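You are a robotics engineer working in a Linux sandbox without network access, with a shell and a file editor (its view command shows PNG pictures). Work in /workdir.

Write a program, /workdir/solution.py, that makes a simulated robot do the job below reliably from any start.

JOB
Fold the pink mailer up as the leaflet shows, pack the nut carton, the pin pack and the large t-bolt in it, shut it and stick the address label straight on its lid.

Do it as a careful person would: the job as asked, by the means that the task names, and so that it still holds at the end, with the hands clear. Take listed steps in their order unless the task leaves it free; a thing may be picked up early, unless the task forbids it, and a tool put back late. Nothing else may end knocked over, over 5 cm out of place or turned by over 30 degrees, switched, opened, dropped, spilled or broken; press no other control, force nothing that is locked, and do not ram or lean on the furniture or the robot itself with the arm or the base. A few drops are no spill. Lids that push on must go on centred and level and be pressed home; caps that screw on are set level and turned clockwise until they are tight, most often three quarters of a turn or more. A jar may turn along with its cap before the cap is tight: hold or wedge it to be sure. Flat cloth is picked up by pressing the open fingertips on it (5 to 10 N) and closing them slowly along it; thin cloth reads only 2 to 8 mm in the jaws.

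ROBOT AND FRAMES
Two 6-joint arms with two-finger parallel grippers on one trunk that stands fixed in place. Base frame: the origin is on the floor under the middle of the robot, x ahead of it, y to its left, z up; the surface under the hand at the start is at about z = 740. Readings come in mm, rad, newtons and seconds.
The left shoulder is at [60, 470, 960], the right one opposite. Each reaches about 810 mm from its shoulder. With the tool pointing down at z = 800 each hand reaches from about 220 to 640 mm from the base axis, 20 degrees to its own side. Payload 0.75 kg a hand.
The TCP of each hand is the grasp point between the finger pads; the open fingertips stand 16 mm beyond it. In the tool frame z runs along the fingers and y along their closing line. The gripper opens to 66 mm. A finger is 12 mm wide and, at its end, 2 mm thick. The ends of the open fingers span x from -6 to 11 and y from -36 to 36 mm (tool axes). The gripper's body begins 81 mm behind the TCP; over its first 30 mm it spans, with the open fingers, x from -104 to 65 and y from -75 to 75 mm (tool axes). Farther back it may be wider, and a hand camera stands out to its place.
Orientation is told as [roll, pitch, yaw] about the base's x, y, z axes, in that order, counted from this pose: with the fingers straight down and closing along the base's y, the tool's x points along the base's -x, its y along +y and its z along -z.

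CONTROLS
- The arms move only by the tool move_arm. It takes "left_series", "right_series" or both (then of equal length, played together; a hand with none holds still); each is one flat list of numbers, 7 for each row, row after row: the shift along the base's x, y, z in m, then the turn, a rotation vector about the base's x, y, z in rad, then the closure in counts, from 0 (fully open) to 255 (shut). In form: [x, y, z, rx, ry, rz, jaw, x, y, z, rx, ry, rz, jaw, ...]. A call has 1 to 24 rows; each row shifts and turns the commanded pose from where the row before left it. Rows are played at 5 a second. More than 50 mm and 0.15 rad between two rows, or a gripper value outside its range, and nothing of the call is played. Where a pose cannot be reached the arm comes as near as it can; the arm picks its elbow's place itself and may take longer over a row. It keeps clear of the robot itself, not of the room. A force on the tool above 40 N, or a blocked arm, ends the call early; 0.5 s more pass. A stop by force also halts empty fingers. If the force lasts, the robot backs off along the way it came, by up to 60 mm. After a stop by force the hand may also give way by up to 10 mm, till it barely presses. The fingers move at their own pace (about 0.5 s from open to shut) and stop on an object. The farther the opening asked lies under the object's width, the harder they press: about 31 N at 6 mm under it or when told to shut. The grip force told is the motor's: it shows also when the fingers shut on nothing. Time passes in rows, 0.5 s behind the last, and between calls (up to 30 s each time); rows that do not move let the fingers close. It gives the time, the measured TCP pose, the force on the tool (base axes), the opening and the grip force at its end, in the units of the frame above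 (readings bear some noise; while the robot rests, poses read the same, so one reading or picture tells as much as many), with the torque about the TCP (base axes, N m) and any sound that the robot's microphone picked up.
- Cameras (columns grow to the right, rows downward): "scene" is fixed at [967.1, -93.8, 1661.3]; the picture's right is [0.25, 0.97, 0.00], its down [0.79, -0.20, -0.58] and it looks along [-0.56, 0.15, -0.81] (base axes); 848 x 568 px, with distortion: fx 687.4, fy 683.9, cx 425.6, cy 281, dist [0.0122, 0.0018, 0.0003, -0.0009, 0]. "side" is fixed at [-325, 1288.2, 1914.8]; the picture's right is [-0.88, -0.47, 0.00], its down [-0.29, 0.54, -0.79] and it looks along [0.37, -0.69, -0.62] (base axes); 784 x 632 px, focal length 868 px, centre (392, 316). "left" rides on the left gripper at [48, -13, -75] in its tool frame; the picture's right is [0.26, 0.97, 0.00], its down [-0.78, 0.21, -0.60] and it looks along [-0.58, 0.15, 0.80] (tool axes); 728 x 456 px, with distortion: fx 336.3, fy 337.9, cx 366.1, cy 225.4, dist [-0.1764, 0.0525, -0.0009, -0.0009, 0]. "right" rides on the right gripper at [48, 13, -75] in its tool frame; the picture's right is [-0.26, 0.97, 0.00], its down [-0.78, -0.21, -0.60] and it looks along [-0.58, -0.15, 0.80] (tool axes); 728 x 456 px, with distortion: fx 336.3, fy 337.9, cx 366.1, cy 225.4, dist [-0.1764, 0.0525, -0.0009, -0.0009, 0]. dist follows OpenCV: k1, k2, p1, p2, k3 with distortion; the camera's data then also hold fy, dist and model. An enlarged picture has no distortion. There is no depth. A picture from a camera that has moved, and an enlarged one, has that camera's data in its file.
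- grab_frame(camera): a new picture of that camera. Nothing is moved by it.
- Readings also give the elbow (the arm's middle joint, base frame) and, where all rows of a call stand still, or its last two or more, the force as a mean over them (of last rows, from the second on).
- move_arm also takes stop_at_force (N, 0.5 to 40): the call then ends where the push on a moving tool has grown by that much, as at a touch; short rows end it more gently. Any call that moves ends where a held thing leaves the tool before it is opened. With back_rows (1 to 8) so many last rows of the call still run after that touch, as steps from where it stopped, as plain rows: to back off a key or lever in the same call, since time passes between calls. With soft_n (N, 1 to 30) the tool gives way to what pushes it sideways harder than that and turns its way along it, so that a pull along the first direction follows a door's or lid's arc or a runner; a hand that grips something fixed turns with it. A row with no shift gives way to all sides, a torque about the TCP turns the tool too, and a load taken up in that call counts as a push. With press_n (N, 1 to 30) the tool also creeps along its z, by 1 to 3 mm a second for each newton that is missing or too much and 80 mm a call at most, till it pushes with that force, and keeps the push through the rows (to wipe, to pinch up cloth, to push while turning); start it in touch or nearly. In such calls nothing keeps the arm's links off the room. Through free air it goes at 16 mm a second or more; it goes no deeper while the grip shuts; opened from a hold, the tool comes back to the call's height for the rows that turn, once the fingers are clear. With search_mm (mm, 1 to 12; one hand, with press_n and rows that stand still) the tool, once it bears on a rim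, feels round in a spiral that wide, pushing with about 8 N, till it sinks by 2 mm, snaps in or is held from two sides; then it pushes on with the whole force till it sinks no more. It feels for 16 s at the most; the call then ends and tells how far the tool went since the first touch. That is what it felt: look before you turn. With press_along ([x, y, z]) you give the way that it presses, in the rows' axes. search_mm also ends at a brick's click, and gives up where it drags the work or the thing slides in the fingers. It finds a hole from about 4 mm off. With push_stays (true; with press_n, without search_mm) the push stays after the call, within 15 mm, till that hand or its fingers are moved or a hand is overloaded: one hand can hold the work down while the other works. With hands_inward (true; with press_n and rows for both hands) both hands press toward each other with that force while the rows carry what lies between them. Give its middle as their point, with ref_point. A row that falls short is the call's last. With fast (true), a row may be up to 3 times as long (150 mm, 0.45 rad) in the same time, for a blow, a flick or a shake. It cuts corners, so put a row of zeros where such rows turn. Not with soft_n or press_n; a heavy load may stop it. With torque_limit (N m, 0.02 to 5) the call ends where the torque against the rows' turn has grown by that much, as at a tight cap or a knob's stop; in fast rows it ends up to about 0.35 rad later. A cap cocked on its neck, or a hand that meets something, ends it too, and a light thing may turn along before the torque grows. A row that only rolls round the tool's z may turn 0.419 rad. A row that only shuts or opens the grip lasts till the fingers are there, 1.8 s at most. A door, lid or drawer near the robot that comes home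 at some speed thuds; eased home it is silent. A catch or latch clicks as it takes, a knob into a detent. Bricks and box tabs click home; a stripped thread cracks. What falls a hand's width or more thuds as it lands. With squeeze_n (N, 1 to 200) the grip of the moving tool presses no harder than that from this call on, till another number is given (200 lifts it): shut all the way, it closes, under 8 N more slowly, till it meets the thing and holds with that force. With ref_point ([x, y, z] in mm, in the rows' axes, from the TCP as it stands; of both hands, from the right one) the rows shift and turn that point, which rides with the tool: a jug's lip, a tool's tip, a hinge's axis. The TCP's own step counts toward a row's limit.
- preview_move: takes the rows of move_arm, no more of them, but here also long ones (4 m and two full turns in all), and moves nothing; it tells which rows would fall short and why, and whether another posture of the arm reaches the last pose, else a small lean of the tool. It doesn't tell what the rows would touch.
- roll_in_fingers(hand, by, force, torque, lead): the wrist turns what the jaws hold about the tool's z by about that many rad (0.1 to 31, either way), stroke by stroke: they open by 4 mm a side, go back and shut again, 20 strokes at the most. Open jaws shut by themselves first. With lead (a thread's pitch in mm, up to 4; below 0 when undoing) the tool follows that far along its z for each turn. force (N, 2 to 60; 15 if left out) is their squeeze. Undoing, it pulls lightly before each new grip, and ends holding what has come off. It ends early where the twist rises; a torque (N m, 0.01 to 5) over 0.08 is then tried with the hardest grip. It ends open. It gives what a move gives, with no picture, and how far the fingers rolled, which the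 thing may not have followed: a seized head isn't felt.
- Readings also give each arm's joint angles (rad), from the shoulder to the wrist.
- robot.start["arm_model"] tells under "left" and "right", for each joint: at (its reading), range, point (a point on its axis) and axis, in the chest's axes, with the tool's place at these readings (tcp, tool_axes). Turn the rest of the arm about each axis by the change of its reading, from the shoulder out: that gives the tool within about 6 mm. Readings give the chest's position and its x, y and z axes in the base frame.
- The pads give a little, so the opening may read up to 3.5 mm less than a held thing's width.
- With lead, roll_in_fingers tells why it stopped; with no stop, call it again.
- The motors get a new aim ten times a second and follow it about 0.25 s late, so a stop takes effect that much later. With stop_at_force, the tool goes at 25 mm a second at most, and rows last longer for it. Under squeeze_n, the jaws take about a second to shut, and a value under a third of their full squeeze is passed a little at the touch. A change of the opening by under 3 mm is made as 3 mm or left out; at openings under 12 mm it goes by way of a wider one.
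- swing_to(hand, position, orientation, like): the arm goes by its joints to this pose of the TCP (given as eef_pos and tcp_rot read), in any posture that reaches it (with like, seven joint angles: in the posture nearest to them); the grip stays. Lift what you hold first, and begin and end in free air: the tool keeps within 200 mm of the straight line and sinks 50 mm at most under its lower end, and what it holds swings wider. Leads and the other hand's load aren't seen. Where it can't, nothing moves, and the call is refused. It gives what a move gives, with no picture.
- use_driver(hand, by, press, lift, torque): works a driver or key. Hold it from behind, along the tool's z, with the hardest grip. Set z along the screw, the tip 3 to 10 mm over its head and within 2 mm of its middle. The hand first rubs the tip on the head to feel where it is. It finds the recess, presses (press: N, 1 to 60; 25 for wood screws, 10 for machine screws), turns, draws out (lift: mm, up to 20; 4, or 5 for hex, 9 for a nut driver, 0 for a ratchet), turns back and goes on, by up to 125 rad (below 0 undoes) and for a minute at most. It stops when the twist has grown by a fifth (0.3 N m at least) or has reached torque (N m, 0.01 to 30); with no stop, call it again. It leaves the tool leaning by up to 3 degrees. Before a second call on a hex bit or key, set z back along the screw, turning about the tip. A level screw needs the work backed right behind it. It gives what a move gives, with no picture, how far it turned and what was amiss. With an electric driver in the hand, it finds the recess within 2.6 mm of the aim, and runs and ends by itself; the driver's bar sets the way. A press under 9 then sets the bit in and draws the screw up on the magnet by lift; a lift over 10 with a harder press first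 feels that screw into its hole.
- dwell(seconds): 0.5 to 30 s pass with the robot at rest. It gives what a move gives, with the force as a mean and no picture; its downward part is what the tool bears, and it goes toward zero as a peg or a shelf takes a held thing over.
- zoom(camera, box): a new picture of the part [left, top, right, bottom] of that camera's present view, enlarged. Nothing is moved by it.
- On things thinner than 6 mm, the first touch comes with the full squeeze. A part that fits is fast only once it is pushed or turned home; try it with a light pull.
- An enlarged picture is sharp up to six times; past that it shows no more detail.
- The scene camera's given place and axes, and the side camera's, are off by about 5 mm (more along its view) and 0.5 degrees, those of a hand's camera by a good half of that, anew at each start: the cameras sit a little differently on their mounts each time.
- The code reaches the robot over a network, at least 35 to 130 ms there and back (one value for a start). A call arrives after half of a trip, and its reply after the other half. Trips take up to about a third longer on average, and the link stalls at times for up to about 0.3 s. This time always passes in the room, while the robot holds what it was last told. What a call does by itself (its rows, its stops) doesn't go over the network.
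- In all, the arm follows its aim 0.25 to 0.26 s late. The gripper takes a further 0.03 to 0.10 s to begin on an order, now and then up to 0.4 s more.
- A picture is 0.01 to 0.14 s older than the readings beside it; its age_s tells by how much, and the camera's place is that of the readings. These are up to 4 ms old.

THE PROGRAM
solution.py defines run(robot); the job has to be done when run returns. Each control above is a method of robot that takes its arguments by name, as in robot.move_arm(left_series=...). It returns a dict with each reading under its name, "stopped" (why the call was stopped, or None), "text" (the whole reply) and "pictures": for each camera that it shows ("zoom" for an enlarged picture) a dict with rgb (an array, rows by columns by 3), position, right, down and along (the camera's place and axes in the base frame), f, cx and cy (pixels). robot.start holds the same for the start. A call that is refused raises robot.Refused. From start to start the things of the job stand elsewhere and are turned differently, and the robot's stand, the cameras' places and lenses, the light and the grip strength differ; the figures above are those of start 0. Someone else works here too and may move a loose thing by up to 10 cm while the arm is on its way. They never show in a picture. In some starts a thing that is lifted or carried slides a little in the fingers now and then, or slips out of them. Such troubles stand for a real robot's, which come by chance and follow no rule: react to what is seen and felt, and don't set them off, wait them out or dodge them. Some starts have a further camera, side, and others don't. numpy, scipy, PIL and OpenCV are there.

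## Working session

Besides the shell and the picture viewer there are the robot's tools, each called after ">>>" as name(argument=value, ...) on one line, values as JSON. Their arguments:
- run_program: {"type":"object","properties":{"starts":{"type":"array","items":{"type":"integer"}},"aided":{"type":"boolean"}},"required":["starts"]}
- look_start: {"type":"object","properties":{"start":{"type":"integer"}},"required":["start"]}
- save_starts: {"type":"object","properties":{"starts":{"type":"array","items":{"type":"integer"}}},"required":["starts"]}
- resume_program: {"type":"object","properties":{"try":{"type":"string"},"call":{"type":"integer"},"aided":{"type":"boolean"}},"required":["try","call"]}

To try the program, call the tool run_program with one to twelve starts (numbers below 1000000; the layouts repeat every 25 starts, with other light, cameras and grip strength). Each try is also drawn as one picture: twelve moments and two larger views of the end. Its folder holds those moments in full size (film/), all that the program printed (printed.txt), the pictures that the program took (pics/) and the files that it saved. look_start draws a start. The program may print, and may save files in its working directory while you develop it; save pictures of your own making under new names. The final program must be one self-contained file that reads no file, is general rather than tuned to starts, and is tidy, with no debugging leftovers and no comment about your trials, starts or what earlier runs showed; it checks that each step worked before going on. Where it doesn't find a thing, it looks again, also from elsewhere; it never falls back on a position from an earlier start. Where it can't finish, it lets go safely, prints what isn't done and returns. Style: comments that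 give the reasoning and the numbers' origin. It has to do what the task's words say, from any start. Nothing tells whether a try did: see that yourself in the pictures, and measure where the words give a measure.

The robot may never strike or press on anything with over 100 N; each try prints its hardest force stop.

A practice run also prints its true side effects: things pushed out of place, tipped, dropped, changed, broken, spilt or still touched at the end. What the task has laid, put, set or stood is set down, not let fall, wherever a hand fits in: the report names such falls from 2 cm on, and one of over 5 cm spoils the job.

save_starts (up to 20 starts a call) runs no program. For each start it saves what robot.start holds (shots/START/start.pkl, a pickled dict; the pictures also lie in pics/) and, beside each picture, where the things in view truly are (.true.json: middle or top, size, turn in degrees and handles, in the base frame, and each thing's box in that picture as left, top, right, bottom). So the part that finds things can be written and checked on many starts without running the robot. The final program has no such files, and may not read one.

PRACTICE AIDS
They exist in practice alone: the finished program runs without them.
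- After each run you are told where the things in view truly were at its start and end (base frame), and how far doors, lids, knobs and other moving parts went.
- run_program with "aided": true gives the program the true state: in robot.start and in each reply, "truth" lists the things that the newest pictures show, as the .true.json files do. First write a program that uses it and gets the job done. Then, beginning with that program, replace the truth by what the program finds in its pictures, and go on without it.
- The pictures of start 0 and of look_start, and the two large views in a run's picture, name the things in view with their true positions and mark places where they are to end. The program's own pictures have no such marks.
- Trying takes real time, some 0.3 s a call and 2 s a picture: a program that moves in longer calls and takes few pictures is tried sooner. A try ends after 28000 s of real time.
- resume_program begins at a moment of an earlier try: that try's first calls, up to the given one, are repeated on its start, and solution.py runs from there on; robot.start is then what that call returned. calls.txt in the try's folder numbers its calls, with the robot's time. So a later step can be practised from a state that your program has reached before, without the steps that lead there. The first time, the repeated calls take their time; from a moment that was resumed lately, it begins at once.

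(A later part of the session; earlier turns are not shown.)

```bash
cd /workdir && cat src/c_flat.py src/d_mailer.py src/e_plan.py
```

```text
# ---------------------------------------------------------------------------------------------
# The flat blank, and calibration of the arms on it.
# ---------------------------------------------------------------------------------------------
CARD = 1.6
CUT_EDGES = [
    [(-111.8, 10.5), (-111.8, 83.5)], [(-110, 83.7), (-108.8, 107), (-94.5, 132.7), (-60, 132.7)],
    [(-54.7, 128), (-54.7, 144)], [(-51.5, 144.5), (-48.3, 204.8), (-38, 204.8)], [(-18, 204.8), (18, 204.8)],
    [(38, 204.8), (48.3, 204.8), (51.5, 144.5)], [(54.7, 144), (54.7, 128)],
    [(60, 132.7), (94.5, 132.7), (108.8, 107), (110, 83.7)],
    [(113.5, 80), (116.5, 92), (124, 103.5), (134, 113), (145, 120.5), (157, 127.3), (193.7, 127.3), (211, 79)],
    [(216.5, 73.5), (246.5, 73.5), (255, 71.8), (262, 67), (266.8, 60), (268.5, 51.5), (268.5, 0)]]


def edge_points(lines, step=3.0):
    points, normals = [], []
    for line in lines:
        for a, b in zip(np.array(line, float), np.array(line[1:], float)):
            length = np.linalg.norm(b - a)
            t = (b - a) / length
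            for s in np.linspace(2, length - 2, max(2, int(length / step))):
                points.append(np.r_[a + t * s, 0])
                normals.append(vec(-t[1], t[0], 0))
    mirror = vec(1, -1, 1)
    return np.vstack([points, points * mirror]), np.vstack([normals, normals * mirror])


OUTLINE, OUTWARD = edge_points(CUT_EDGES)


class Frame:
    """A level frame on the table."""

    def __init__(self, x, y, yaw, z=TABLE):
        self.origin, self.yaw, self.axes = vec(x, y, z), yaw, about_z(yaw)

    def __call__(self, *point):
        return self.origin + np.asarray(point[0] if len(point) == 1 else point, float) @ self.axes.T

    def way(self, *direction):
        return np.asarray(direction[0] if len(direction) == 1 else direction, float) @ self.axes.T

    def local(self, point):
        return (np.asarray(point, float) - self.origin) @ self.axes


def pinkness(rgb):
    f = cv2.GaussianBlur(rgb.astype(np.float32), (0, 0), 0.8)
    r, g, b = f[..., 0], f[..., 1], f[..., 2]
    return 3 * (b - g + 0.25 * (r - g)) / (r + g + b + 40), f.mean(2)


def find_edges(camera, pink, light, points, outward, reach):
    px = camera.project(points)
    t = camera.project(points + np.cross(UP, outward)) - px
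    n = np.column_stack([-t[:, 1], t[:, 0]]) / np.linalg.norm(t, axis=1)[:, None]
    n *= np.sign(((camera.project(points + outward) - px) * n).sum(1))[:, None]
    s = np.arange(-reach - 3, reach + 3.01, 0.5)
    lines = px[:, None] + s[None, :, None] * n[:, None]
    a, l = sample(pink, lines), sample(light, lines)
    drop = a[:, 4:-8] - a[:, 8:-4]
    hidden = np.minimum(l[:, :-12], l[:, 12:]) < 0.45 * np.maximum(l[:, :-12], l[:, 12:])
    drop = np.where(np.isnan(drop) | hidden | ~(a[:, :-12] > 0.02) | ~(a[:, 12:] < 0.02), 0, drop)
    i, k = drop.argmax(1).clip(1, drop.shape[1] - 2), np.arange(len(px))
    y0, y1, y2 = drop[k, i - 1], drop[k, i], drop[k, i + 1]
    off = s[6:-6][i] + 0.5 * np.clip(0.5 * (y0 - y2) / np.minimum(y0 - 2 * y1 + y2, -1e-9), -1, 1)
    found = y1 > 0.08
    return points[found], (px + off[:, None] * n)[found], n[found]


def camera_from_blank(camera, blank):
    pink, light = pinkness(camera.rgb)
    points, outward = blank(OUTLINE + CARD * UP), blank.way(OUTWARD)
    x = np.zeros(6)
    for reach in (40, 26, 12, 6, 4, 3):
        view = camera.nudged(x)
        seen = view.shows(points)
        if seen.sum() < 40:
            return None
        p, px, n = find_edges(view, pink, light, points[seen], outward[seen], reach)
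        if len(p) < 40:
            return None
        fit = least_squares(lambda x: np.r_[((camera.nudged(x).project(p) - px) * n).sum(1), x[:3] / 20, x[3:] / 0.08],
                            x, loss='cauchy', f_scale=max(reach / 6, 0.5), x_scale=[1] * 3 + [0.004] * 3)
        x = fit.x
    hits = (np.abs(fit.fun[:-6]) < 1).sum()
    if hits < 100:
        return None
    spread = np.linalg.inv(fit.jac.T @ fit.jac) * 0.3 ** 2 + np.diag([0.3 ** 2] * 3 + [0.001 ** 2] * 3)
    return camera.nudged(x), np.linalg.cholesky(np.linalg.inv(spread)).T


ERROR_SPREAD = np.r_[rad([2, 0.5, 0.5, 5, 2, 4]), 8, 8, 3, 3, 3, 4, rad([0.4] * 3)]


def fit_arms(rig, views, blank):
    """views: (hand, state, camera as read, camera found, weights)"""
    def apply(x):
        for i, arm in enumerate(rig.arms.values()):
            arm.offsets, arm.shift, arm.mount = np.split(x[15 * i:15 * i + 15] * ERROR_SPREAD, [6, 9])
        return Frame(blank.origin[0] + 20 * x[30], blank.origin[1] + 20 * x[31], blank.yaw + 0.1 * x[32])

    def misfit(x):
        moved, out = apply(x), []
        spin = moved.axes @ blank.axes.T
        for hand, state, told, found, weights in views:
            camera = rig[hand].true_camera(told, state)
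            out.append(weights @ np.r_[camera.place - moved(blank.local(found.place)),
                                       turn_of(camera.axes @ (spin @ found.axes).T)])
        return np.r_[np.ravel(out), x]

    fit = least_squares(misfit, np.zeros(33), loss='soft_l1', f_scale=2)
    return apply(fit.x), np.linalg.norm(fit.fun[:-33].reshape(-1, 6), axis=1)



# ---------------------------------------------------------------------------------------------
# The mailer as a tree of flat panels, measured on pictures of the blank. u points from the middle
# of the base to the lid, v to the left. An angle is 0 where a panel lies flat with its parent.
# ---------------------------------------------------------------------------------------------
def mirrored(half):
    return half + [(u, -v) for u, v in half[::-1]]


def make_panels():
    """name: (parent, point on the crease, direction from the crease outward, outline)"""
    panels = {
        'base': (None, (0, 0), (1, 0), mirrored([(-53.5, 85.5), (53.5, 85.5)])),
        'front': ('base', (-53.5, 0), (-1, 0), mirrored([(-101.3, 0.1), (-104.4, 7.4), (-111.8, 10.5), (-111.8, 83.7),
                                                         (-53.5, 83.7)])),
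        'back': ('base', (53.5, 0), (1, 0), mirrored([(53.5, 83.7), (111.5, 83.7)])),
        'lid': ('back', (111.5, 0), (1, 0), mirrored([(111.5, 77.5), (215.5, 77.5)])),
        'flap': ('lid', (215.5, 0), (1, 0), mirrored([(215.5, 73.5), (246.5, 73.5), (255, 71.8), (262, 67),
                                                      (266.8, 60), (268.5, 51.5)]))}
    ear = [(56, 83.7), (56, 128.7), (60, 132.7), (94.5, 132.7), (108.8, 107), (110, 83.7)]
    for side, s in SIDE.items():
        for name, parent, u, v, outline in (
                ('front ear', 'front', -78, 83.7, [(-u, v) for u, v in ear]),
                ('back ear', 'back', 78, 83.7, ear),
                ('outer', 'base', 0, 85.5, [(-54.7, 85.5), (-54.7, 143), (54.7, 143), (54.7, 85.5)]),
                ('top', side + ' outer', 0, 143, [(-52, 143), (-51.5, 148), (51.5, 148), (52, 143)]),
                ('inner', side + ' top', 0, 148, [(-51.5, 148), (-48.3, 204.8), (48.3, 204.8), (51.5, 148)]),
                ('wing', 'lid', 175, 77.5, [(113, 77.5), (113.5, 80), (116.5, 92), (124, 103.5), (134, 113),
                                            (145, 120.5), (157, 127.3), (193.7, 127.3), (211.5, 77.5)])):
            panels[f'{side} {name}'] = (parent, (u, s * v), (0, s), [(u, s * v) for u, v in outline])
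    return panels


PANELS = make_panels()


def family(name):
    """A panel and all that hang on it."""
    return [name] + [kin for child, panel in PANELS.items() if panel[0] == name for kin in family(child)]


def along_lines(corners, step, closed=True):
    corners = np.asarray(corners, float)
    ends = zip(corners, np.roll(corners, -1, 0) if closed else corners[1:])
    return np.vstack([np.linspace(a, b, int(np.linalg.norm(b - a) / step) + 1, endpoint=False) for a, b in ends])


def flat(points):
    """Places (u, v) on the blank as points in the middle of the card's thickness."""
    points = np.asarray(points, float)
    return np.concatenate([points, np.full(points.shape[:-1] + (1,), CARD / 2)], -1)


RIMS = {name: flat(along_lines(panel[3], 12)) for name, panel in PANELS.items()}


class Mailer:
    def __init__(self, frame, angles=None):
        self.frame = frame
        self.angles = dict(angles or dict.fromkeys(PANELS, 0.0))

    def bent(self, changes):
        return Mailer(self.frame, {**self.angles, **changes})

    def placing(self, name):
        """Rotation and shift that take a panel from the flat blank to where it is."""
        parent, point, out, _ = PANELS[name]
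        if parent is None:
            return self.frame.axes, self.frame.origin
        axes, origin = self.placing(parent)
        bend = turn(np.cross(vec(*out, 0), UP) * rad(self.angles[name]))
        return axes @ bend, origin + axes @ (flat(point) - bend @ flat(point))

    def point(self, name, points):
        axes, origin = self.placing(name)
        return origin + np.asarray(points, float) @ axes.T

    def cloud(self, leave_out=()):
        """Points on the rims of the panels, as far as they stand up from the table."""
        points = np.vstack([self.point(name, RIMS[name]) for name in PANELS if name not in leave_out])
        return points[points[:, 2] > TABLE + 5]


# ---------------------------------------------------------------------------------------------
# Keeping clear. The hand is a set of solids measured on pictures of it, in the tool's x, its y and
# the distance behind the fingertips. Everything else is a cloud of points.
# ---------------------------------------------------------------------------------------------
HAND_BLOCKS = np.array([[(-25, -75, 87), (22, 75, 115)],  # rail
                        [(20, -25, 87), (64, 25, 110)],  # camera
                        [(-116, -23, 104), (-25, 23, 155)],  # bracket opposite the camera
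                        [(-38, -36, 115), (36, 36, 245)]], float)  # wrist
FOREARM_RADIUS = 38.0
# The plate that the arms stand on overhangs the table up to x = 170.
PLATE = np.array([(x, y, z) for x, z in ((170, 775), (170, 803), (170, 833), (140, 833), (105, 833), (70, 833))
                  for y in range(-590, 591, 20)], float)


def finger_size(depth):
    return np.minimum(5.5 + 0.36 * depth, 28), np.minimum(1.5 + 0.45 * depth, 26)


def block_rims(low, high, step):
    (x0, y0, z0), (x1, y1, z1) = low, high
    ring = along_lines([(x0, y0), (x0, y1), (x1, y1), (x1, y0)], step)
    return np.vstack([np.column_stack([ring, np.full(len(ring), z)]) for z in np.linspace(z0, z1, int((z1 - z0) / 35) + 2)])


BODY_POINTS = np.vstack([block_rims(*block, 26) for block in HAND_BLOCKS])


def opening_at(jaw):
    return 66 * (1 - jaw / 255)


def hand_points(way):
    half = opening_at(way.jaw) / 2
    fingers = [(i * finger_size(d)[0], j * (half + finger_size(d)[1]), d)
               for d in (0, 14, 28, 42, 56, 70) for i in (-1, 0, 1) for j in (-1, 1)]
    return way.tip + (np.vstack([fingers, BODY_POINTS]) * (1, 1, -1)) @ way.axes.T


def hand_gap(way, points, fingers=True):
    """The least distance from the hand to the points; below 0 where one lies inside it."""
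    p = (points - way.tip) @ way.axes * (1, 1, -1)
    p = p[(np.abs(p - (-26, 0, 122)) < (140, 125, 175)).all(1)]
    if not len(p):
        return 50.0
    out = np.maximum(HAND_BLOCKS[:, None, 0] - p, p - HAND_BLOCKS[:, None, 1])
    gap = (np.linalg.norm(out.clip(0), axis=2) + out.max(2).clip(max=0)).min()
    if fingers:
        wide, thick = finger_size(p[:, 2])
        gap = min(gap, np.max([0.94 * (np.abs(p[:, 0]) - wide), -p[:, 2], p[:, 2] - 88,
                               0.91 * (np.abs(p[:, 1]) - opening_at(way.jaw) / 2 - thick)], 0).min())
    return min(gap, 50.0)


class Posed:
    """An arm at a waypoint."""

    def __init__(self, arm, way, q):
        self.way, self.q = way, q
        elbow, wrist = chain(arm.hand, q + arm.offsets)[:2]
        self.forearm = np.linspace(wrist, elbow, 9) + arm.shift
        self.points = hand_points(way)

    def gap_to(self, points, fingers=True):
        if not len(points):
            return 50.0
        return min(hand_gap(self.way, points, fingers), cdist(self.forearm, points).min() - FOREARM_RADIUS)

    def gap_to_arm(self, other):
        if cdist(self.points[::7], other.points[::7]).min() > 110:
            return 50.0
        return min(self.gap_to(other.points), other.gap_to(self.points),
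                   cdist(self.forearm, other.forearm).min() - 2 * FOREARM_RADIUS)


def posed_now(arm):
    return Posed(arm, Way(*arm.pose(), arm.goal.jaw), arm.q)


def lack(have, want):
    """0 where there is as much as wanted, 1 where there is none; it goes on rising from there."""
    return (max(want - have, 0) / want) ** 2


def follow(arm, ways):
    """The arm at each of the waypoints, and a cost for the worst posture; None where it cannot follow."""
    path, cost = [], 0.0
    for way in ways:
        q = arm.joints_for(way.tip, way.axes, path[-1] if path else None)
        if q is None or (q < JOINT_MIN + 0.08).any() or (q > JOINT_MAX - 0.08).any():
            return None
        # A straight wrist or elbow makes the joints race.
        cost = max(cost, 6 * lack(q[4], 0.55) + 6 * lack(q[2] - 0.25, 0.55) + 0.05 * q[3] ** 2 + 0.01 * q[5] ** 2)
        path.append(q)
    return [Posed(arm, way, q) for way, q in zip(ways, path)], cost


class Choice:
    def __init__(self, cost, option, poses):
        self.cost, self.option, self.poses = cost, option, poses


def choices(rig, hand, options, stroke, card=(), others=(), count=1, limit=6.0):
    """The cheapest of the options (cost, option) for a stroke, given as stroke(option) -> waypoints.
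    Cost is added for a poor posture and for coming near the table, the things on it, the given
    points of card and the given poses of the other arm."""
    best, arm = [], rig[hand]
    for cost, option in sorted(options, key=lambda o: o[0]):
        if cost >= limit:
            break
        followed = follow(arm, stroke(option))
        if followed is None:
            continue
        poses, posture = followed
        cost += posture
        if cost < limit:
            cost += 8 * lack(min(p.points[36:, 2].min() for p in poses) - TABLE, 15)
            cost += 8 * lack(min(p.gap_to(rig.room) for p in poses), 15)
        if cost < limit and len(card):
            cost += 2 * lack(min(p.gap_to(card) for p in poses), 8)
        if cost < limit and others:
            cost += 8 * lack(min(p.gap_to_arm(o) for p in poses[::-1] for o in others), 25)
        if cost < limit:
            best = sorted(best + [Choice(cost, option, poses)], key=lambda c: c.cost)[:count]
            limit = best[-1].cost if len(best) == count else limit
    return best


def choose(*arguments, **named):
    return next(iter(choices(*arguments, **named)), None)


def choose_pair(firsts, second, what, limit=6.0):
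    """The cheapest pair of one of the choices for one hand and second(choice, limit) for the other."""
    best = None
    for first in firsts:
        partner = second(first, limit - first.cost) if first.cost < limit - 0.2 else None
        if partner:
            best, limit = (first, partner), first.cost + partner.cost
    if best is None:
        raise Trouble(f'the hands cannot get at the {what}')
    print('plan', what, *[(np.round(np.hstack(c.option), 2).tolist(), round(float(c.cost), 2)) for c in best])
    return best


def other_hand(hand):
    return 'left' if hand == 'right' else 'right'


def home(arm):
    """Out of the way: high up on its own side."""
    return arm.joints_for(*arm.lookout)


def travel(rig, hand, q, jaw=None, card=()):
    """Goes to the joint angles q through free air: straight in the joints where that is clear, else
    by way of higher places."""
    arm, other = rig[hand], posed_now(rig[other_hand(hand)])
    jaw = arm.goal.jaw if jaw is None else jaw
    start = arm.joints_for(arm.goal.tip, arm.goal.axes, arm.q)
    start = arm.q if start is None else start

    def raised(q, by):
        tip, axes = arm.pose(q)
        for inward in (0.3, 0.7, 1.2):
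            up = arm.joints_for(tip + by * (UP + inward * unit((shoulder(hand) - tip) * (0.3, 1, 0))), axes, q)
            if up is not None and (up > JOINT_MIN + 0.05).all() and (up < JOINT_MAX - 0.05).all():
                return up
        return q

    def poses_on(corners):
        poses = []
        for a, b in zip(corners, corners[1:]):
            (p0, a0), (p1, a1) = arm.pose(a), arm.pose(b)
            count = int(max(np.linalg.norm(p1 - p0) / 30, (np.abs(b - a) * (19, 19, 14, 9, 9, 9)).max())) + 1
            poses += [Posed(arm, Way(*arm.pose(x), jaw), x) for x in np.linspace(a, b, count + 1)[1:]]
        return poses

    def gaps(p):
        return vec(p.points[:, 2].min() - TABLE, p.gap_to(rig.room), p.gap_to_arm(other) - 10, p.gap_to(card) + 8)

    wanted = np.minimum(20, np.minimum(*[gaps(Posed(arm, Way(*arm.pose(x), jaw), x)) for x in (start, q)]) - 2)
    routes = [[], [raised(start, 50), raised(q, 50)], [raised(start, 120), raised(q, 120)],
              [raised(start, 100), home(arm), raised(q, 100)], [raised(start, 190), raised(q, 190)]]
    best = None
    for route in routes:
        poses = poses_on([start, *route, q])
        spare = min((gaps(p) - wanted).min() for p in poses)
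        if best is None or spare > best[0]:
            best = spare, poses
        if spare >= 0:
            break
    if best[0] < -12:
        raise Trouble(f'there is no clear way for the {hand} hand')
    rig.move({hand: [p.way for p in best[1]]}, step=48, firm=True)


def go_home(rig, hand, card=()):
    q = home(rig[hand])
    if np.abs(q - rig[hand].q).max() > 0.1:
        travel(rig, hand, q, card=card)
```

```bash
cd /workdir && cat src/f_fold.py
```

```text
# ---------------------------------------------------------------------------------------------
# Folding.
# ---------------------------------------------------------------------------------------------
def leaning_axes(lean, closing):
    """Tool axes with the hand's body leaning over by the level vector `lean` (its length in rad)."""
    return tool_axes(-turn(np.cross(UP, lean)) @ UP, closing)


def axes_across(closing, sideways, flip):
    """Tool axes for fingers that close exactly along `closing` and point as far down as that lets
    them, then swung by `sideways` about that line. flip (+1 or -1) is one of the two ways round."""
    closing = unit(closing)
    level = unit(np.cross(UP, closing))
    return tool_axes(np.cross(level, closing) * np.cos(sideways) - level * np.sin(sideways), flip * closing)


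def finger_way(point, axes, finger, opening, order=None, push=(0, 0, 0)):
    """The waypoint that sets the lower corner of one fingertip (+1 or -1 along the tool's y) at a point."""
    corner = axes[:, 1] * finger * opening / 2 - axes[:, 0] * 5.5 * np.clip(axes[2, 0] / 0.05, -1, 1)
    return Way(point - corner, axes, jaw_for(opening if order is None else order), push, np.cross(corner, push))


def pair_way(first, second, sideways, flip, order=None, push=(0, 0, 0)):
    """The waypoint that sets the two fingertips at two points."""
    opening = np.linalg.norm(first - second)
    return Way((first + second) / 2, axes_across(first - second, sideways, flip),
               jaw_for(opening if order is None else order), push)


def backed_off(way, by):
    return Way(way.tip + by * UP, way.axes, way.jaw)


def swings(most, step=0.2):
    """Options (cost, (sideways, flip)) for axes_across; upright is cheapest."""
    return [(s * s, (s, flip)) for s in np.arange(-most, most + 0.01, step) for flip in (1, -1)]


class Press:
    """Holds the mailer by pressing shut fingertips on one of the spots (u, v) of the flat card."""
    force = 20

    def __init__(self, mailer, spots):
        self.mailer, self.spots, self.touched = mailer, spots, []

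    def options(self):
        return [(0.15 * i + 0.6 * lean ** 2 + 0.2 * bearing ** 2, (spot, lean, bearing, yaw))
                for i, spot in enumerate(self.spots) for lean in (0.15, 0.35, 0.55, 0.75)
                for bearing in (-0.9, -0.45, 0, 0.45, 0.9) for yaw in np.arange(8) * np.pi / 4]

    def stroke(self, hand, option):
        spot, lean, bearing, yaw = option
        point = self.mailer.frame(*spot, CARD)
        toward = about_z(bearing) @ unit((shoulder(hand) - point) * (1, 1, 0))
        way = finger_way(point, leaning_axes(lean * toward, about_z(yaw) @ toward), 0, 0)
        return [backed_off(way, 40), way]

    def take(self, rig, hand, way):
        rig.move({hand: backed_off(way, 6)}, step=15)
        rig.settle([hand], 2.5, 1)
        rig.move({hand: [way, Way(push=-self.force * UP)]}, step=4, free=False, rest=1)

    def release(self, rig, hand):
        way = rig[hand].goal
        rig.move({hand: [Way(), backed_off(way, 8)]}, step=4, free=False)
        rig.move({hand: backed_off(way, 40)})


class Pinch:
    """Holds the mailer by pinching a standing panel at one of the spots (u, v) and pressing it down."""
    force = 12

    def __init__(self, mailer, name, spots, opening=30):
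        self.mailer, self.name, self.spots, self.opening = mailer, name, spots, opening
        self.touched = [name]

    def options(self):
        return [(0.15 * i + 0.6 * cost, (spot, swing)) for i, spot in enumerate(self.spots) for cost, swing in swings(0.8)]

    def stroke(self, hand, option):
        spot, swing = option
        normal = self.mailer.placing(self.name)[0][:, 2]
        way = Way(self.mailer.point(self.name, flat(spot)), axes_across(normal, *swing), jaw_for(self.opening))
        return [Way(way.tip - back * way.axes[:, 2], way.axes, way.jaw) for back in (55, 36, 18, 0)]

    def take(self, rig, hand, way):
        rig.move({hand: way}, step=12, squeeze_n=30)
        rig.settle([hand], 1.5, 2)
        rig.move({hand: [Way(jaw=SHUT)] * 6 + [Way(push=-self.force * UP)]}, free=False, rest=1)

    def release(self, rig, hand):
        way = rig[hand].goal
        rig.move({hand: [Way(), Way(), Way(jaw=jaw_for(self.opening))]}, free=False, rest=2)
        rig.move({hand: Way(way.tip - 55 * way.axes[:, 2])}, step=15)


def with_holder(rig, hand, mailer, name, options, stroke, hold, angles):
    """Plans a stroke that takes a panel through the given angles, sets the other hand on the mailer,
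    brings this one to the stroke's start and gives the option that was chosen."""
    card, holder = mailer.cloud(), other_hand(hand)
    swept = np.vstack([mailer.bent({name: a}).cloud(hold.touched) for a in angles])

    def partner(work, limit):
        return choose(rig, holder, hold.options(), lambda o: hold.stroke(holder, o), swept, work.poses, limit=limit)

    work, grip = choose_pair(choices(rig, hand, options, stroke, mailer.cloud(family(name) + hold.touched), count=8),
                             partner, name)
    if min(p.gap_to_arm(posed_now(rig[hand])) for p in grip.poses) < 30:
        go_home(rig, hand, card)
    travel(rig, holder, grip.poses[0].q, grip.poses[0].way.jaw, card)
    hold.take(rig, holder, grip.poses[-1].way)
    travel(rig, hand, work.poses[0].q, work.poses[0].way.jaw, card)
    return work.option


class Crease:
    """Places in the plane across a crease that lies on the table, at a distance `along` it."""

    def __init__(self, mailer, name, along=0.0):
        _, point, out, _ = PANELS[name]
        self.out = mailer.frame.way(*out, 0)
        self.line = np.cross(UP, self.out)
        self.origin = mailer.frame(flat(point)) + along * self.line

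    def ray(self, angle):
        return self.out * np.cos(rad(angle)) + UP * np.sin(rad(angle))

    def at(self, angle, radius):
        return self.origin + radius * self.ray(angle)


def pinch_lift(rig, mailer, name, length, places, behind, end, squeeze):
    """Raises a panel that lies flat. One finger presses the card down just behind the crease, the
    other closes on the cut edge, and the hand rolls over the first with the edge stuck to the second."""
    press = 1.8 * squeeze * -UP

    def ways(option):
        along, (sideways, flip) = option
        crease = Crease(mailer, name, along)
        pivot = crease.at(0, -behind) + CARD / 2 * UP

        def way(tilt, opening, order=None, push=(0, 0, 0)):
            return finger_way(pivot, axes_across(crease.ray(tilt), sideways, flip), -flip, opening, order, push)

        # The outer finger stands a card's thickness lower, and bears 4 N.
        tilt, order = -np.degrees(CARD / 66), length + behind - 15
        rest, standing, closed = way(tilt, 66), way(tilt, 66, 66, press), way(tilt, length + behind, order, press)
        for w in standing, closed:
            w.push, w.twist = w.push - 4 * UP, w.twist + np.cross(33 * crease.out, -4 * UP)
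        lift = []
        for angle in np.r_[0, 2, np.arange(5, end + 1, 5)]:
            edge = crease.at(angle, length) - pivot
            tilt, span = np.degrees(np.arctan2(edge[2], edge @ crease.out)) - 0.7, np.linalg.norm(edge)
            lift.append(way(tilt, span, order, press))
        release = [way(tilt, span + 4, None, press)] * 3 + [way(tilt, span + 4), backed_off(way(tilt, span + 4), 12)]
        return [backed_off(rest, 45), backed_off(rest, 5)], [rest, standing], [closed] * 5, lift, release

    def stroke(option):
        land, down, _, lift, release = ways(option)
        return [land[0], down[0], lift[len(lift) // 2], release[-1]]

    options = [(0.1 * i + cost, (along, swing)) for i, along in enumerate(places) for cost, swing in swings(0.6)]
    card = mailer.cloud()
    plans = {hand: choose(rig, hand, options, stroke, mailer.cloud(leave_out=[name])) for hand in SIDE}
    hand = min(SIDE, key=lambda h: plans[h].cost if plans[h] else np.inf)
    if not plans[hand]:
        raise Trouble(f'the hands cannot get at the {name}')
    print('plan lift', name, hand, plans[hand].option, round(plans[hand].cost, 2))
    go_home(rig, other_hand(hand), card)
    land, down, close, lift, release = ways(plans[hand].option)
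    travel(rig, hand, plans[hand].poses[0].q, OPEN, card)
    rig.move({hand: land[1]}, step=12, squeeze_n=squeeze)
    rig.settle([hand])
    rig.move({hand: down}, step=3, free=False, rest=1)
    rig.move({hand: close}, free=False)
    print('   closed', err(rig, hand), rig.reply[hand + '_gripper_force'])
    rig.move({hand: lift}, step=4, free=False, rest=5)
    DBG(rig, 'lift ' + name)
    rig.move({hand: release}, step=6, free=False)
    rig.move({hand: backed_off(release[-1], 60)})


def sweep(rig, hand, mailer, name, places, hold, path, angles, turn_at, seconds):
    """Pushes a raised panel over with the inner face of the trailing finger. path(crease) gives
    (place of that fingertip, opening, lean of the hand, push)."""
    def ways(option):
        along, (sideways, flip) = option
        crease = Crease(mailer, name, along)
        return [finger_way(point, axes_across(crease.ray(-lean), sideways, flip), flip, opening, push=push)
                for point, opening, lean, push in path(crease)]

    def stroke(option):
        way = ways(option)
        return [backed_off(way[0], 45), *way[::3], backed_off(way[-1], 30)]

    options = [(0.1 * i + 2 * cost, (along, swing)) for i, along in enumerate(places) for cost, swing in swings(0.6)]
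    way = ways(with_holder(rig, hand, mailer, name, options, stroke, hold, angles))
    rig.move({hand: way[0]}, step=12)
    rig.settle([hand], 1.5, 2)
    STEP(rig, hand, way[1:turn_at], name, step=12, free=False)
    if seconds:
        rig.robot.dwell(seconds=seconds)
    rig.move({hand: way[turn_at:]}, step=16, free=False)
    rig.move({hand: backed_off(way[-1], 45)})
    hold.release(rig, other_hand(hand))


def fold_over(rig, hand, mailer, name, length, places, spots, end, seconds, inset=12):
    """Folds a raised panel right over, since a crease keeps only about half of its bend."""
    start = mailer.angles[name]
    depth = min(inset, length * np.sin(rad(start)) - 3)

    def path(crease):
        yield crease.at(start, length) - depth * UP + 7 * crease.out, 66, 10, np.zeros(3)
        for a in np.linspace(start, 90, 9):
            yield (crease.at(a, length) - np.interp(a, (start, 70), (depth, inset)) * UP, np.interp(a, (50, 90), (66, 30)),
                   np.interp(a, (50, 90), (10, 3)), -np.interp(a, (30, 70), (4, 1)) * crease.out)
        for a in np.linspace(100, end, 8):
            yield (crease.at(a, length - inset) + np.interp(a, (120, 180), (0, CARD * 1.5)) * UP, 24, 3,
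                   np.interp(a, (160, 178), (length / 25, 4)) * crease.ray(a + 90))
        for a in np.linspace(end, 75, 6):
            yield crease.at(a, length - inset) + CARD * 1.5 * UP, np.interp(a, (75, 110), (36, 24)), 3, np.zeros(3)

    sweep(rig, hand, mailer, name, places, Press(mailer, spots), path, np.linspace(start, end, 5), 18, seconds)


def fold_front_ear(rig, hand, mailer):
    """One finger stays outside the standing front wall while the other swings round the corner and
    pinches the ear against the wall's inside."""
    s, name = SIDE[hand], hand + ' front ear'
    mailer = mailer.bent({'front': 82})

    def place(inward, beyond):
        return mailer.point('front', (-53.5 - 31, s * (83.7 + beyond), CARD / 2 + inward))

    behind = 40 * np.sin(rad(min(mailer.angles[name], 0))) - 23
    pairs = [((behind, 30), (-22, -32)), ((0, 30), (-20, -28)), ((18, 22), (-16, -26)), ((28, 6), (-12, -26)),
             ((27, -11), (-7, -26)), ((17, -23), (-3, -26)), ((8, -26), (-1, -26))]

    def ways(option):
        lean, flip = option
        level = [pair_way(place(*a), place(*b), 0, flip) for a, b in pairs]
        return [Way(w.tip, turn(np.cross(UP, lean * mailer.frame.way(0, s, 0))) @ w.axes, w.jaw) for w in level]

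    def stroke(option):
        way = ways(option)
        return [backed_off(way[0], 45), *way[::2], backed_off(way[-1], 45)]

    hold = Pinch(mailer.bent({'front': 80}), 'front', [(-98, -v * s) for v in (45, 35, 55)], 24)
    way = ways(with_holder(rig, hand, mailer, name, [(lean, (lean, flip)) for lean in (0, 0.15) for flip in (1, -1)], stroke,
                           hold, (0, 90)))
    rig.move({hand: way[0]}, step=15, squeeze_n=20)
    STEP(rig, hand, way[1:] + [Way(jaw=SHUT)] * 5, name, step=14, free=False)
    rig.move({hand: way[-1:1:-1]}, step=16, free=False)
    rig.move({hand: backed_off(way[2], 45)})
    hold.release(rig, other_hand(hand))


def ear_way(mailer, hand, angle, lean, flip, jaw=SHUT):
    """The waypoint for a grip on a back ear with the back wall at an angle; lean is toward the front."""
    name = hand + ' back ear'
    point = mailer.bent({'back': angle}).point(name, flat((53.5 + 40, SIDE[hand] * (83.7 + 22))))
    return Way(point, axes_across(mailer.frame.way(0, 1, 0), rad(lean), flip), jaw)


def raise_back(rig, hand, mailer):
    """Takes the back wall up by its ear and keeps hold of it. The hand has to turn with the wall and
    cannot turn a whole right angle, so it takes the wall part of the way, lets it set and grips anew."""
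    s = SIDE[hand]
    hold = Press(mailer, [(-10, -110 * s), (-10, -30 * s)])

    def ways(option):
        first, last, flip = option
        start = mailer.angles['back']
        return [ear_way(mailer, hand, start + by, first + by, flip) for by in np.linspace(0, min(last - first, 89 - start), 9)]

    def stroke(option):
        way = ways(option)
        return [Way(way[0].tip - 55 * way[0].axes[:, 2], way[0].axes, jaw_for(26)), *way[::2]]

    options = [(0.03 * (60 - last + first), (first, last, flip)) for first in (-10, 0, 10) for last in (50, 40) for flip in (1, -1)]
    option = with_holder(rig, hand, mailer, 'back', options, stroke, hold, (0, 45, 90))
    for _ in range(5):
        first, last, flip = option
        rest = 89 - mailer.angles['back']
        way = ways((max(first, last - rest), last, flip))
        rig.move({hand: Way(way[0].tip, way[0].axes, jaw_for(26))}, step=14, squeeze_n=40)
        rig.settle([hand], 1.2, 2)
        rig.move({hand: [Way(jaw=SHUT)] * 5}, free=False)
        STEP(rig, hand, way[1:], 'back', n=1, step=14, free=False)
        if rest <= last - first:
            break
        rig.robot.dwell(seconds=5)
        rig.move({hand: Way(jaw=jaw_for(26))}, rest=4)
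        mailer = survey(rig, mailer.bent({'back': 0.6 * (mailer.angles['back'] + last - first)}), [])
    bear(rig, hand, mailer.frame(45, 40 * s, 0), 10)
    hold.release(rig, other_hand(hand))
    return mailer.bent({'back': 89})


def bear(rig, hand, point, force):
    """Makes a hand that grips the mailer press it on the table, with the load centred at the point."""
    push = -force * UP
    rig.move({hand: Way(push=push, twist=np.cross(point - rig[hand].goal.tip, push))}, free=False, rest=2)


def roll_side(rig, hand, mailer):
    """Stands a side up and rolls its inner wall in over the ears. The other hand holds the mailer."""
    crease = Crease(mailer, hand + ' outer', 18 * SIDE[hand])
    start = mailer.angles[hand + ' top'] + mailer.angles[hand + ' inner']

    def on_inner(outer, fold, length):
        return (crease.at(outer, 57.5) + 5 * crease.ray(outer + np.clip(fold - 30, 0, 90)) + length * crease.ray(outer + fold)
                + CARD / 2 * crease.ray(outer + fold - 90))

    def ways(option):
        sideways, flip = option

        def way(finger, point, opening, lean, order=None, push=(0, 0, 0)):
            return finger_way(point, axes_across(crease.ray(-lean), sideways, flip), finger * flip, opening, order, push)

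        lift = [way(1, on_inner(0, start, 57) - min(12, 57 * np.sin(rad(start)) - 3) * UP + 7 * crease.out, 66, 10)]
        lift += [way(1, on_inner(32 * t, start + (50 - start) * t, 57) - 13 * UP, 66, 10, push=-(3 - 2 * t) * crease.out)
                 for t in np.linspace(0, 1, 9)]
        grip = [way(1, on_inner(32, 50, 44), opening, 8) for opening in (44, 22, CARD)] + [Way(jaw=SHUT)] * 4
        stand = [way(1, on_inner(a, np.interp(a, (32, 90), (50, 3)), 43), CARD, np.interp(a, (32, 90), (8, 0)), 0)
                 for a in np.linspace(38, 90, 8)]
        leave = [way(1, on_inner(90, 3, 43) + 12 * crease.out, 24, 0), way(1, on_inner(70, 8, 43) + 5 * UP, 40, 4),
                 way(1, on_inner(52, 8, 55) + 5 * crease.out, 40, 8), way(1, on_inner(52, 8, 57) + 32 * UP + 15 * crease.out, 40, 10),
                 way(-1, on_inner(52, 8, 57) + 25 * UP + 22 * crease.out, 40, 10), way(-1, on_inner(52, 8, 45) + 25 * crease.out, 40, 10)]
        roll = [way(-1, on_inner(*at), 40, lean) for *at, lean in
                ((60, 15, 22, 12), (75, 20, 15, 15), (88, 28, 13, 18), (90, 40, 15, 20), (90, 55, 19, 20), (90, 70, 23, 20))]
        for fold in np.linspace(85, 178, 10):
            point, lean = on_inner(90, fold, np.interp(fold, (85, 125, 178), (27, 36, 42))), np.interp(fold, (110, 170), (20, 2))
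            gap = CARD / 2 + np.interp(fold, (85, 110), (6, 0))
            roll.append(way(-1, point, ((crease.origin - point) @ crease.out + gap) / np.cos(rad(lean)), lean))
        return lift, grip, stand, leave, roll

    def stroke(option):
        lift, _, stand, leave, roll = ways(option)
        return [backed_off(lift[0], 60), lift[0], lift[-1], stand[-1], leave[-1], *roll[3::2]]

    card = mailer.cloud(family(hand + ' outer') + [hand + ' front ear', hand + ' back ear'])
    plan = choose(rig, hand, swings(0.4, 0.1), stroke, card, [posed_now(rig[other_hand(hand)])], limit=12)
    if not plan:
        raise Trouble(f'the {hand} hand cannot get at its side wall')
    print('plan side', plan.option, plan.cost)
    lift, grip, stand, leave, roll = ways(plan.option)
    travel(rig, hand, plan.poses[0].q, OPEN, mailer.cloud())
    rig.move({hand: lift[0]}, step=12, squeeze_n=10)
    rig.settle([hand], 1.5, 2)
    STEP(rig, hand, lift[1:] + grip, 'lift', n=1, step=12, free=False)
    STEP(rig, hand, stand, 'stand', n=1, step=12, free=False)
    rig.robot.dwell(seconds=6)
    STEP(rig, hand, leave, 'leave', n=1, step=20, free=False, squeeze_n=40)
    STEP(rig, hand, roll, 'roll', n=8, step=10, free=False)
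    STEP(rig, hand, [Way(jaw=SHUT)] * 6, 'shut', n=1, free=False)
```

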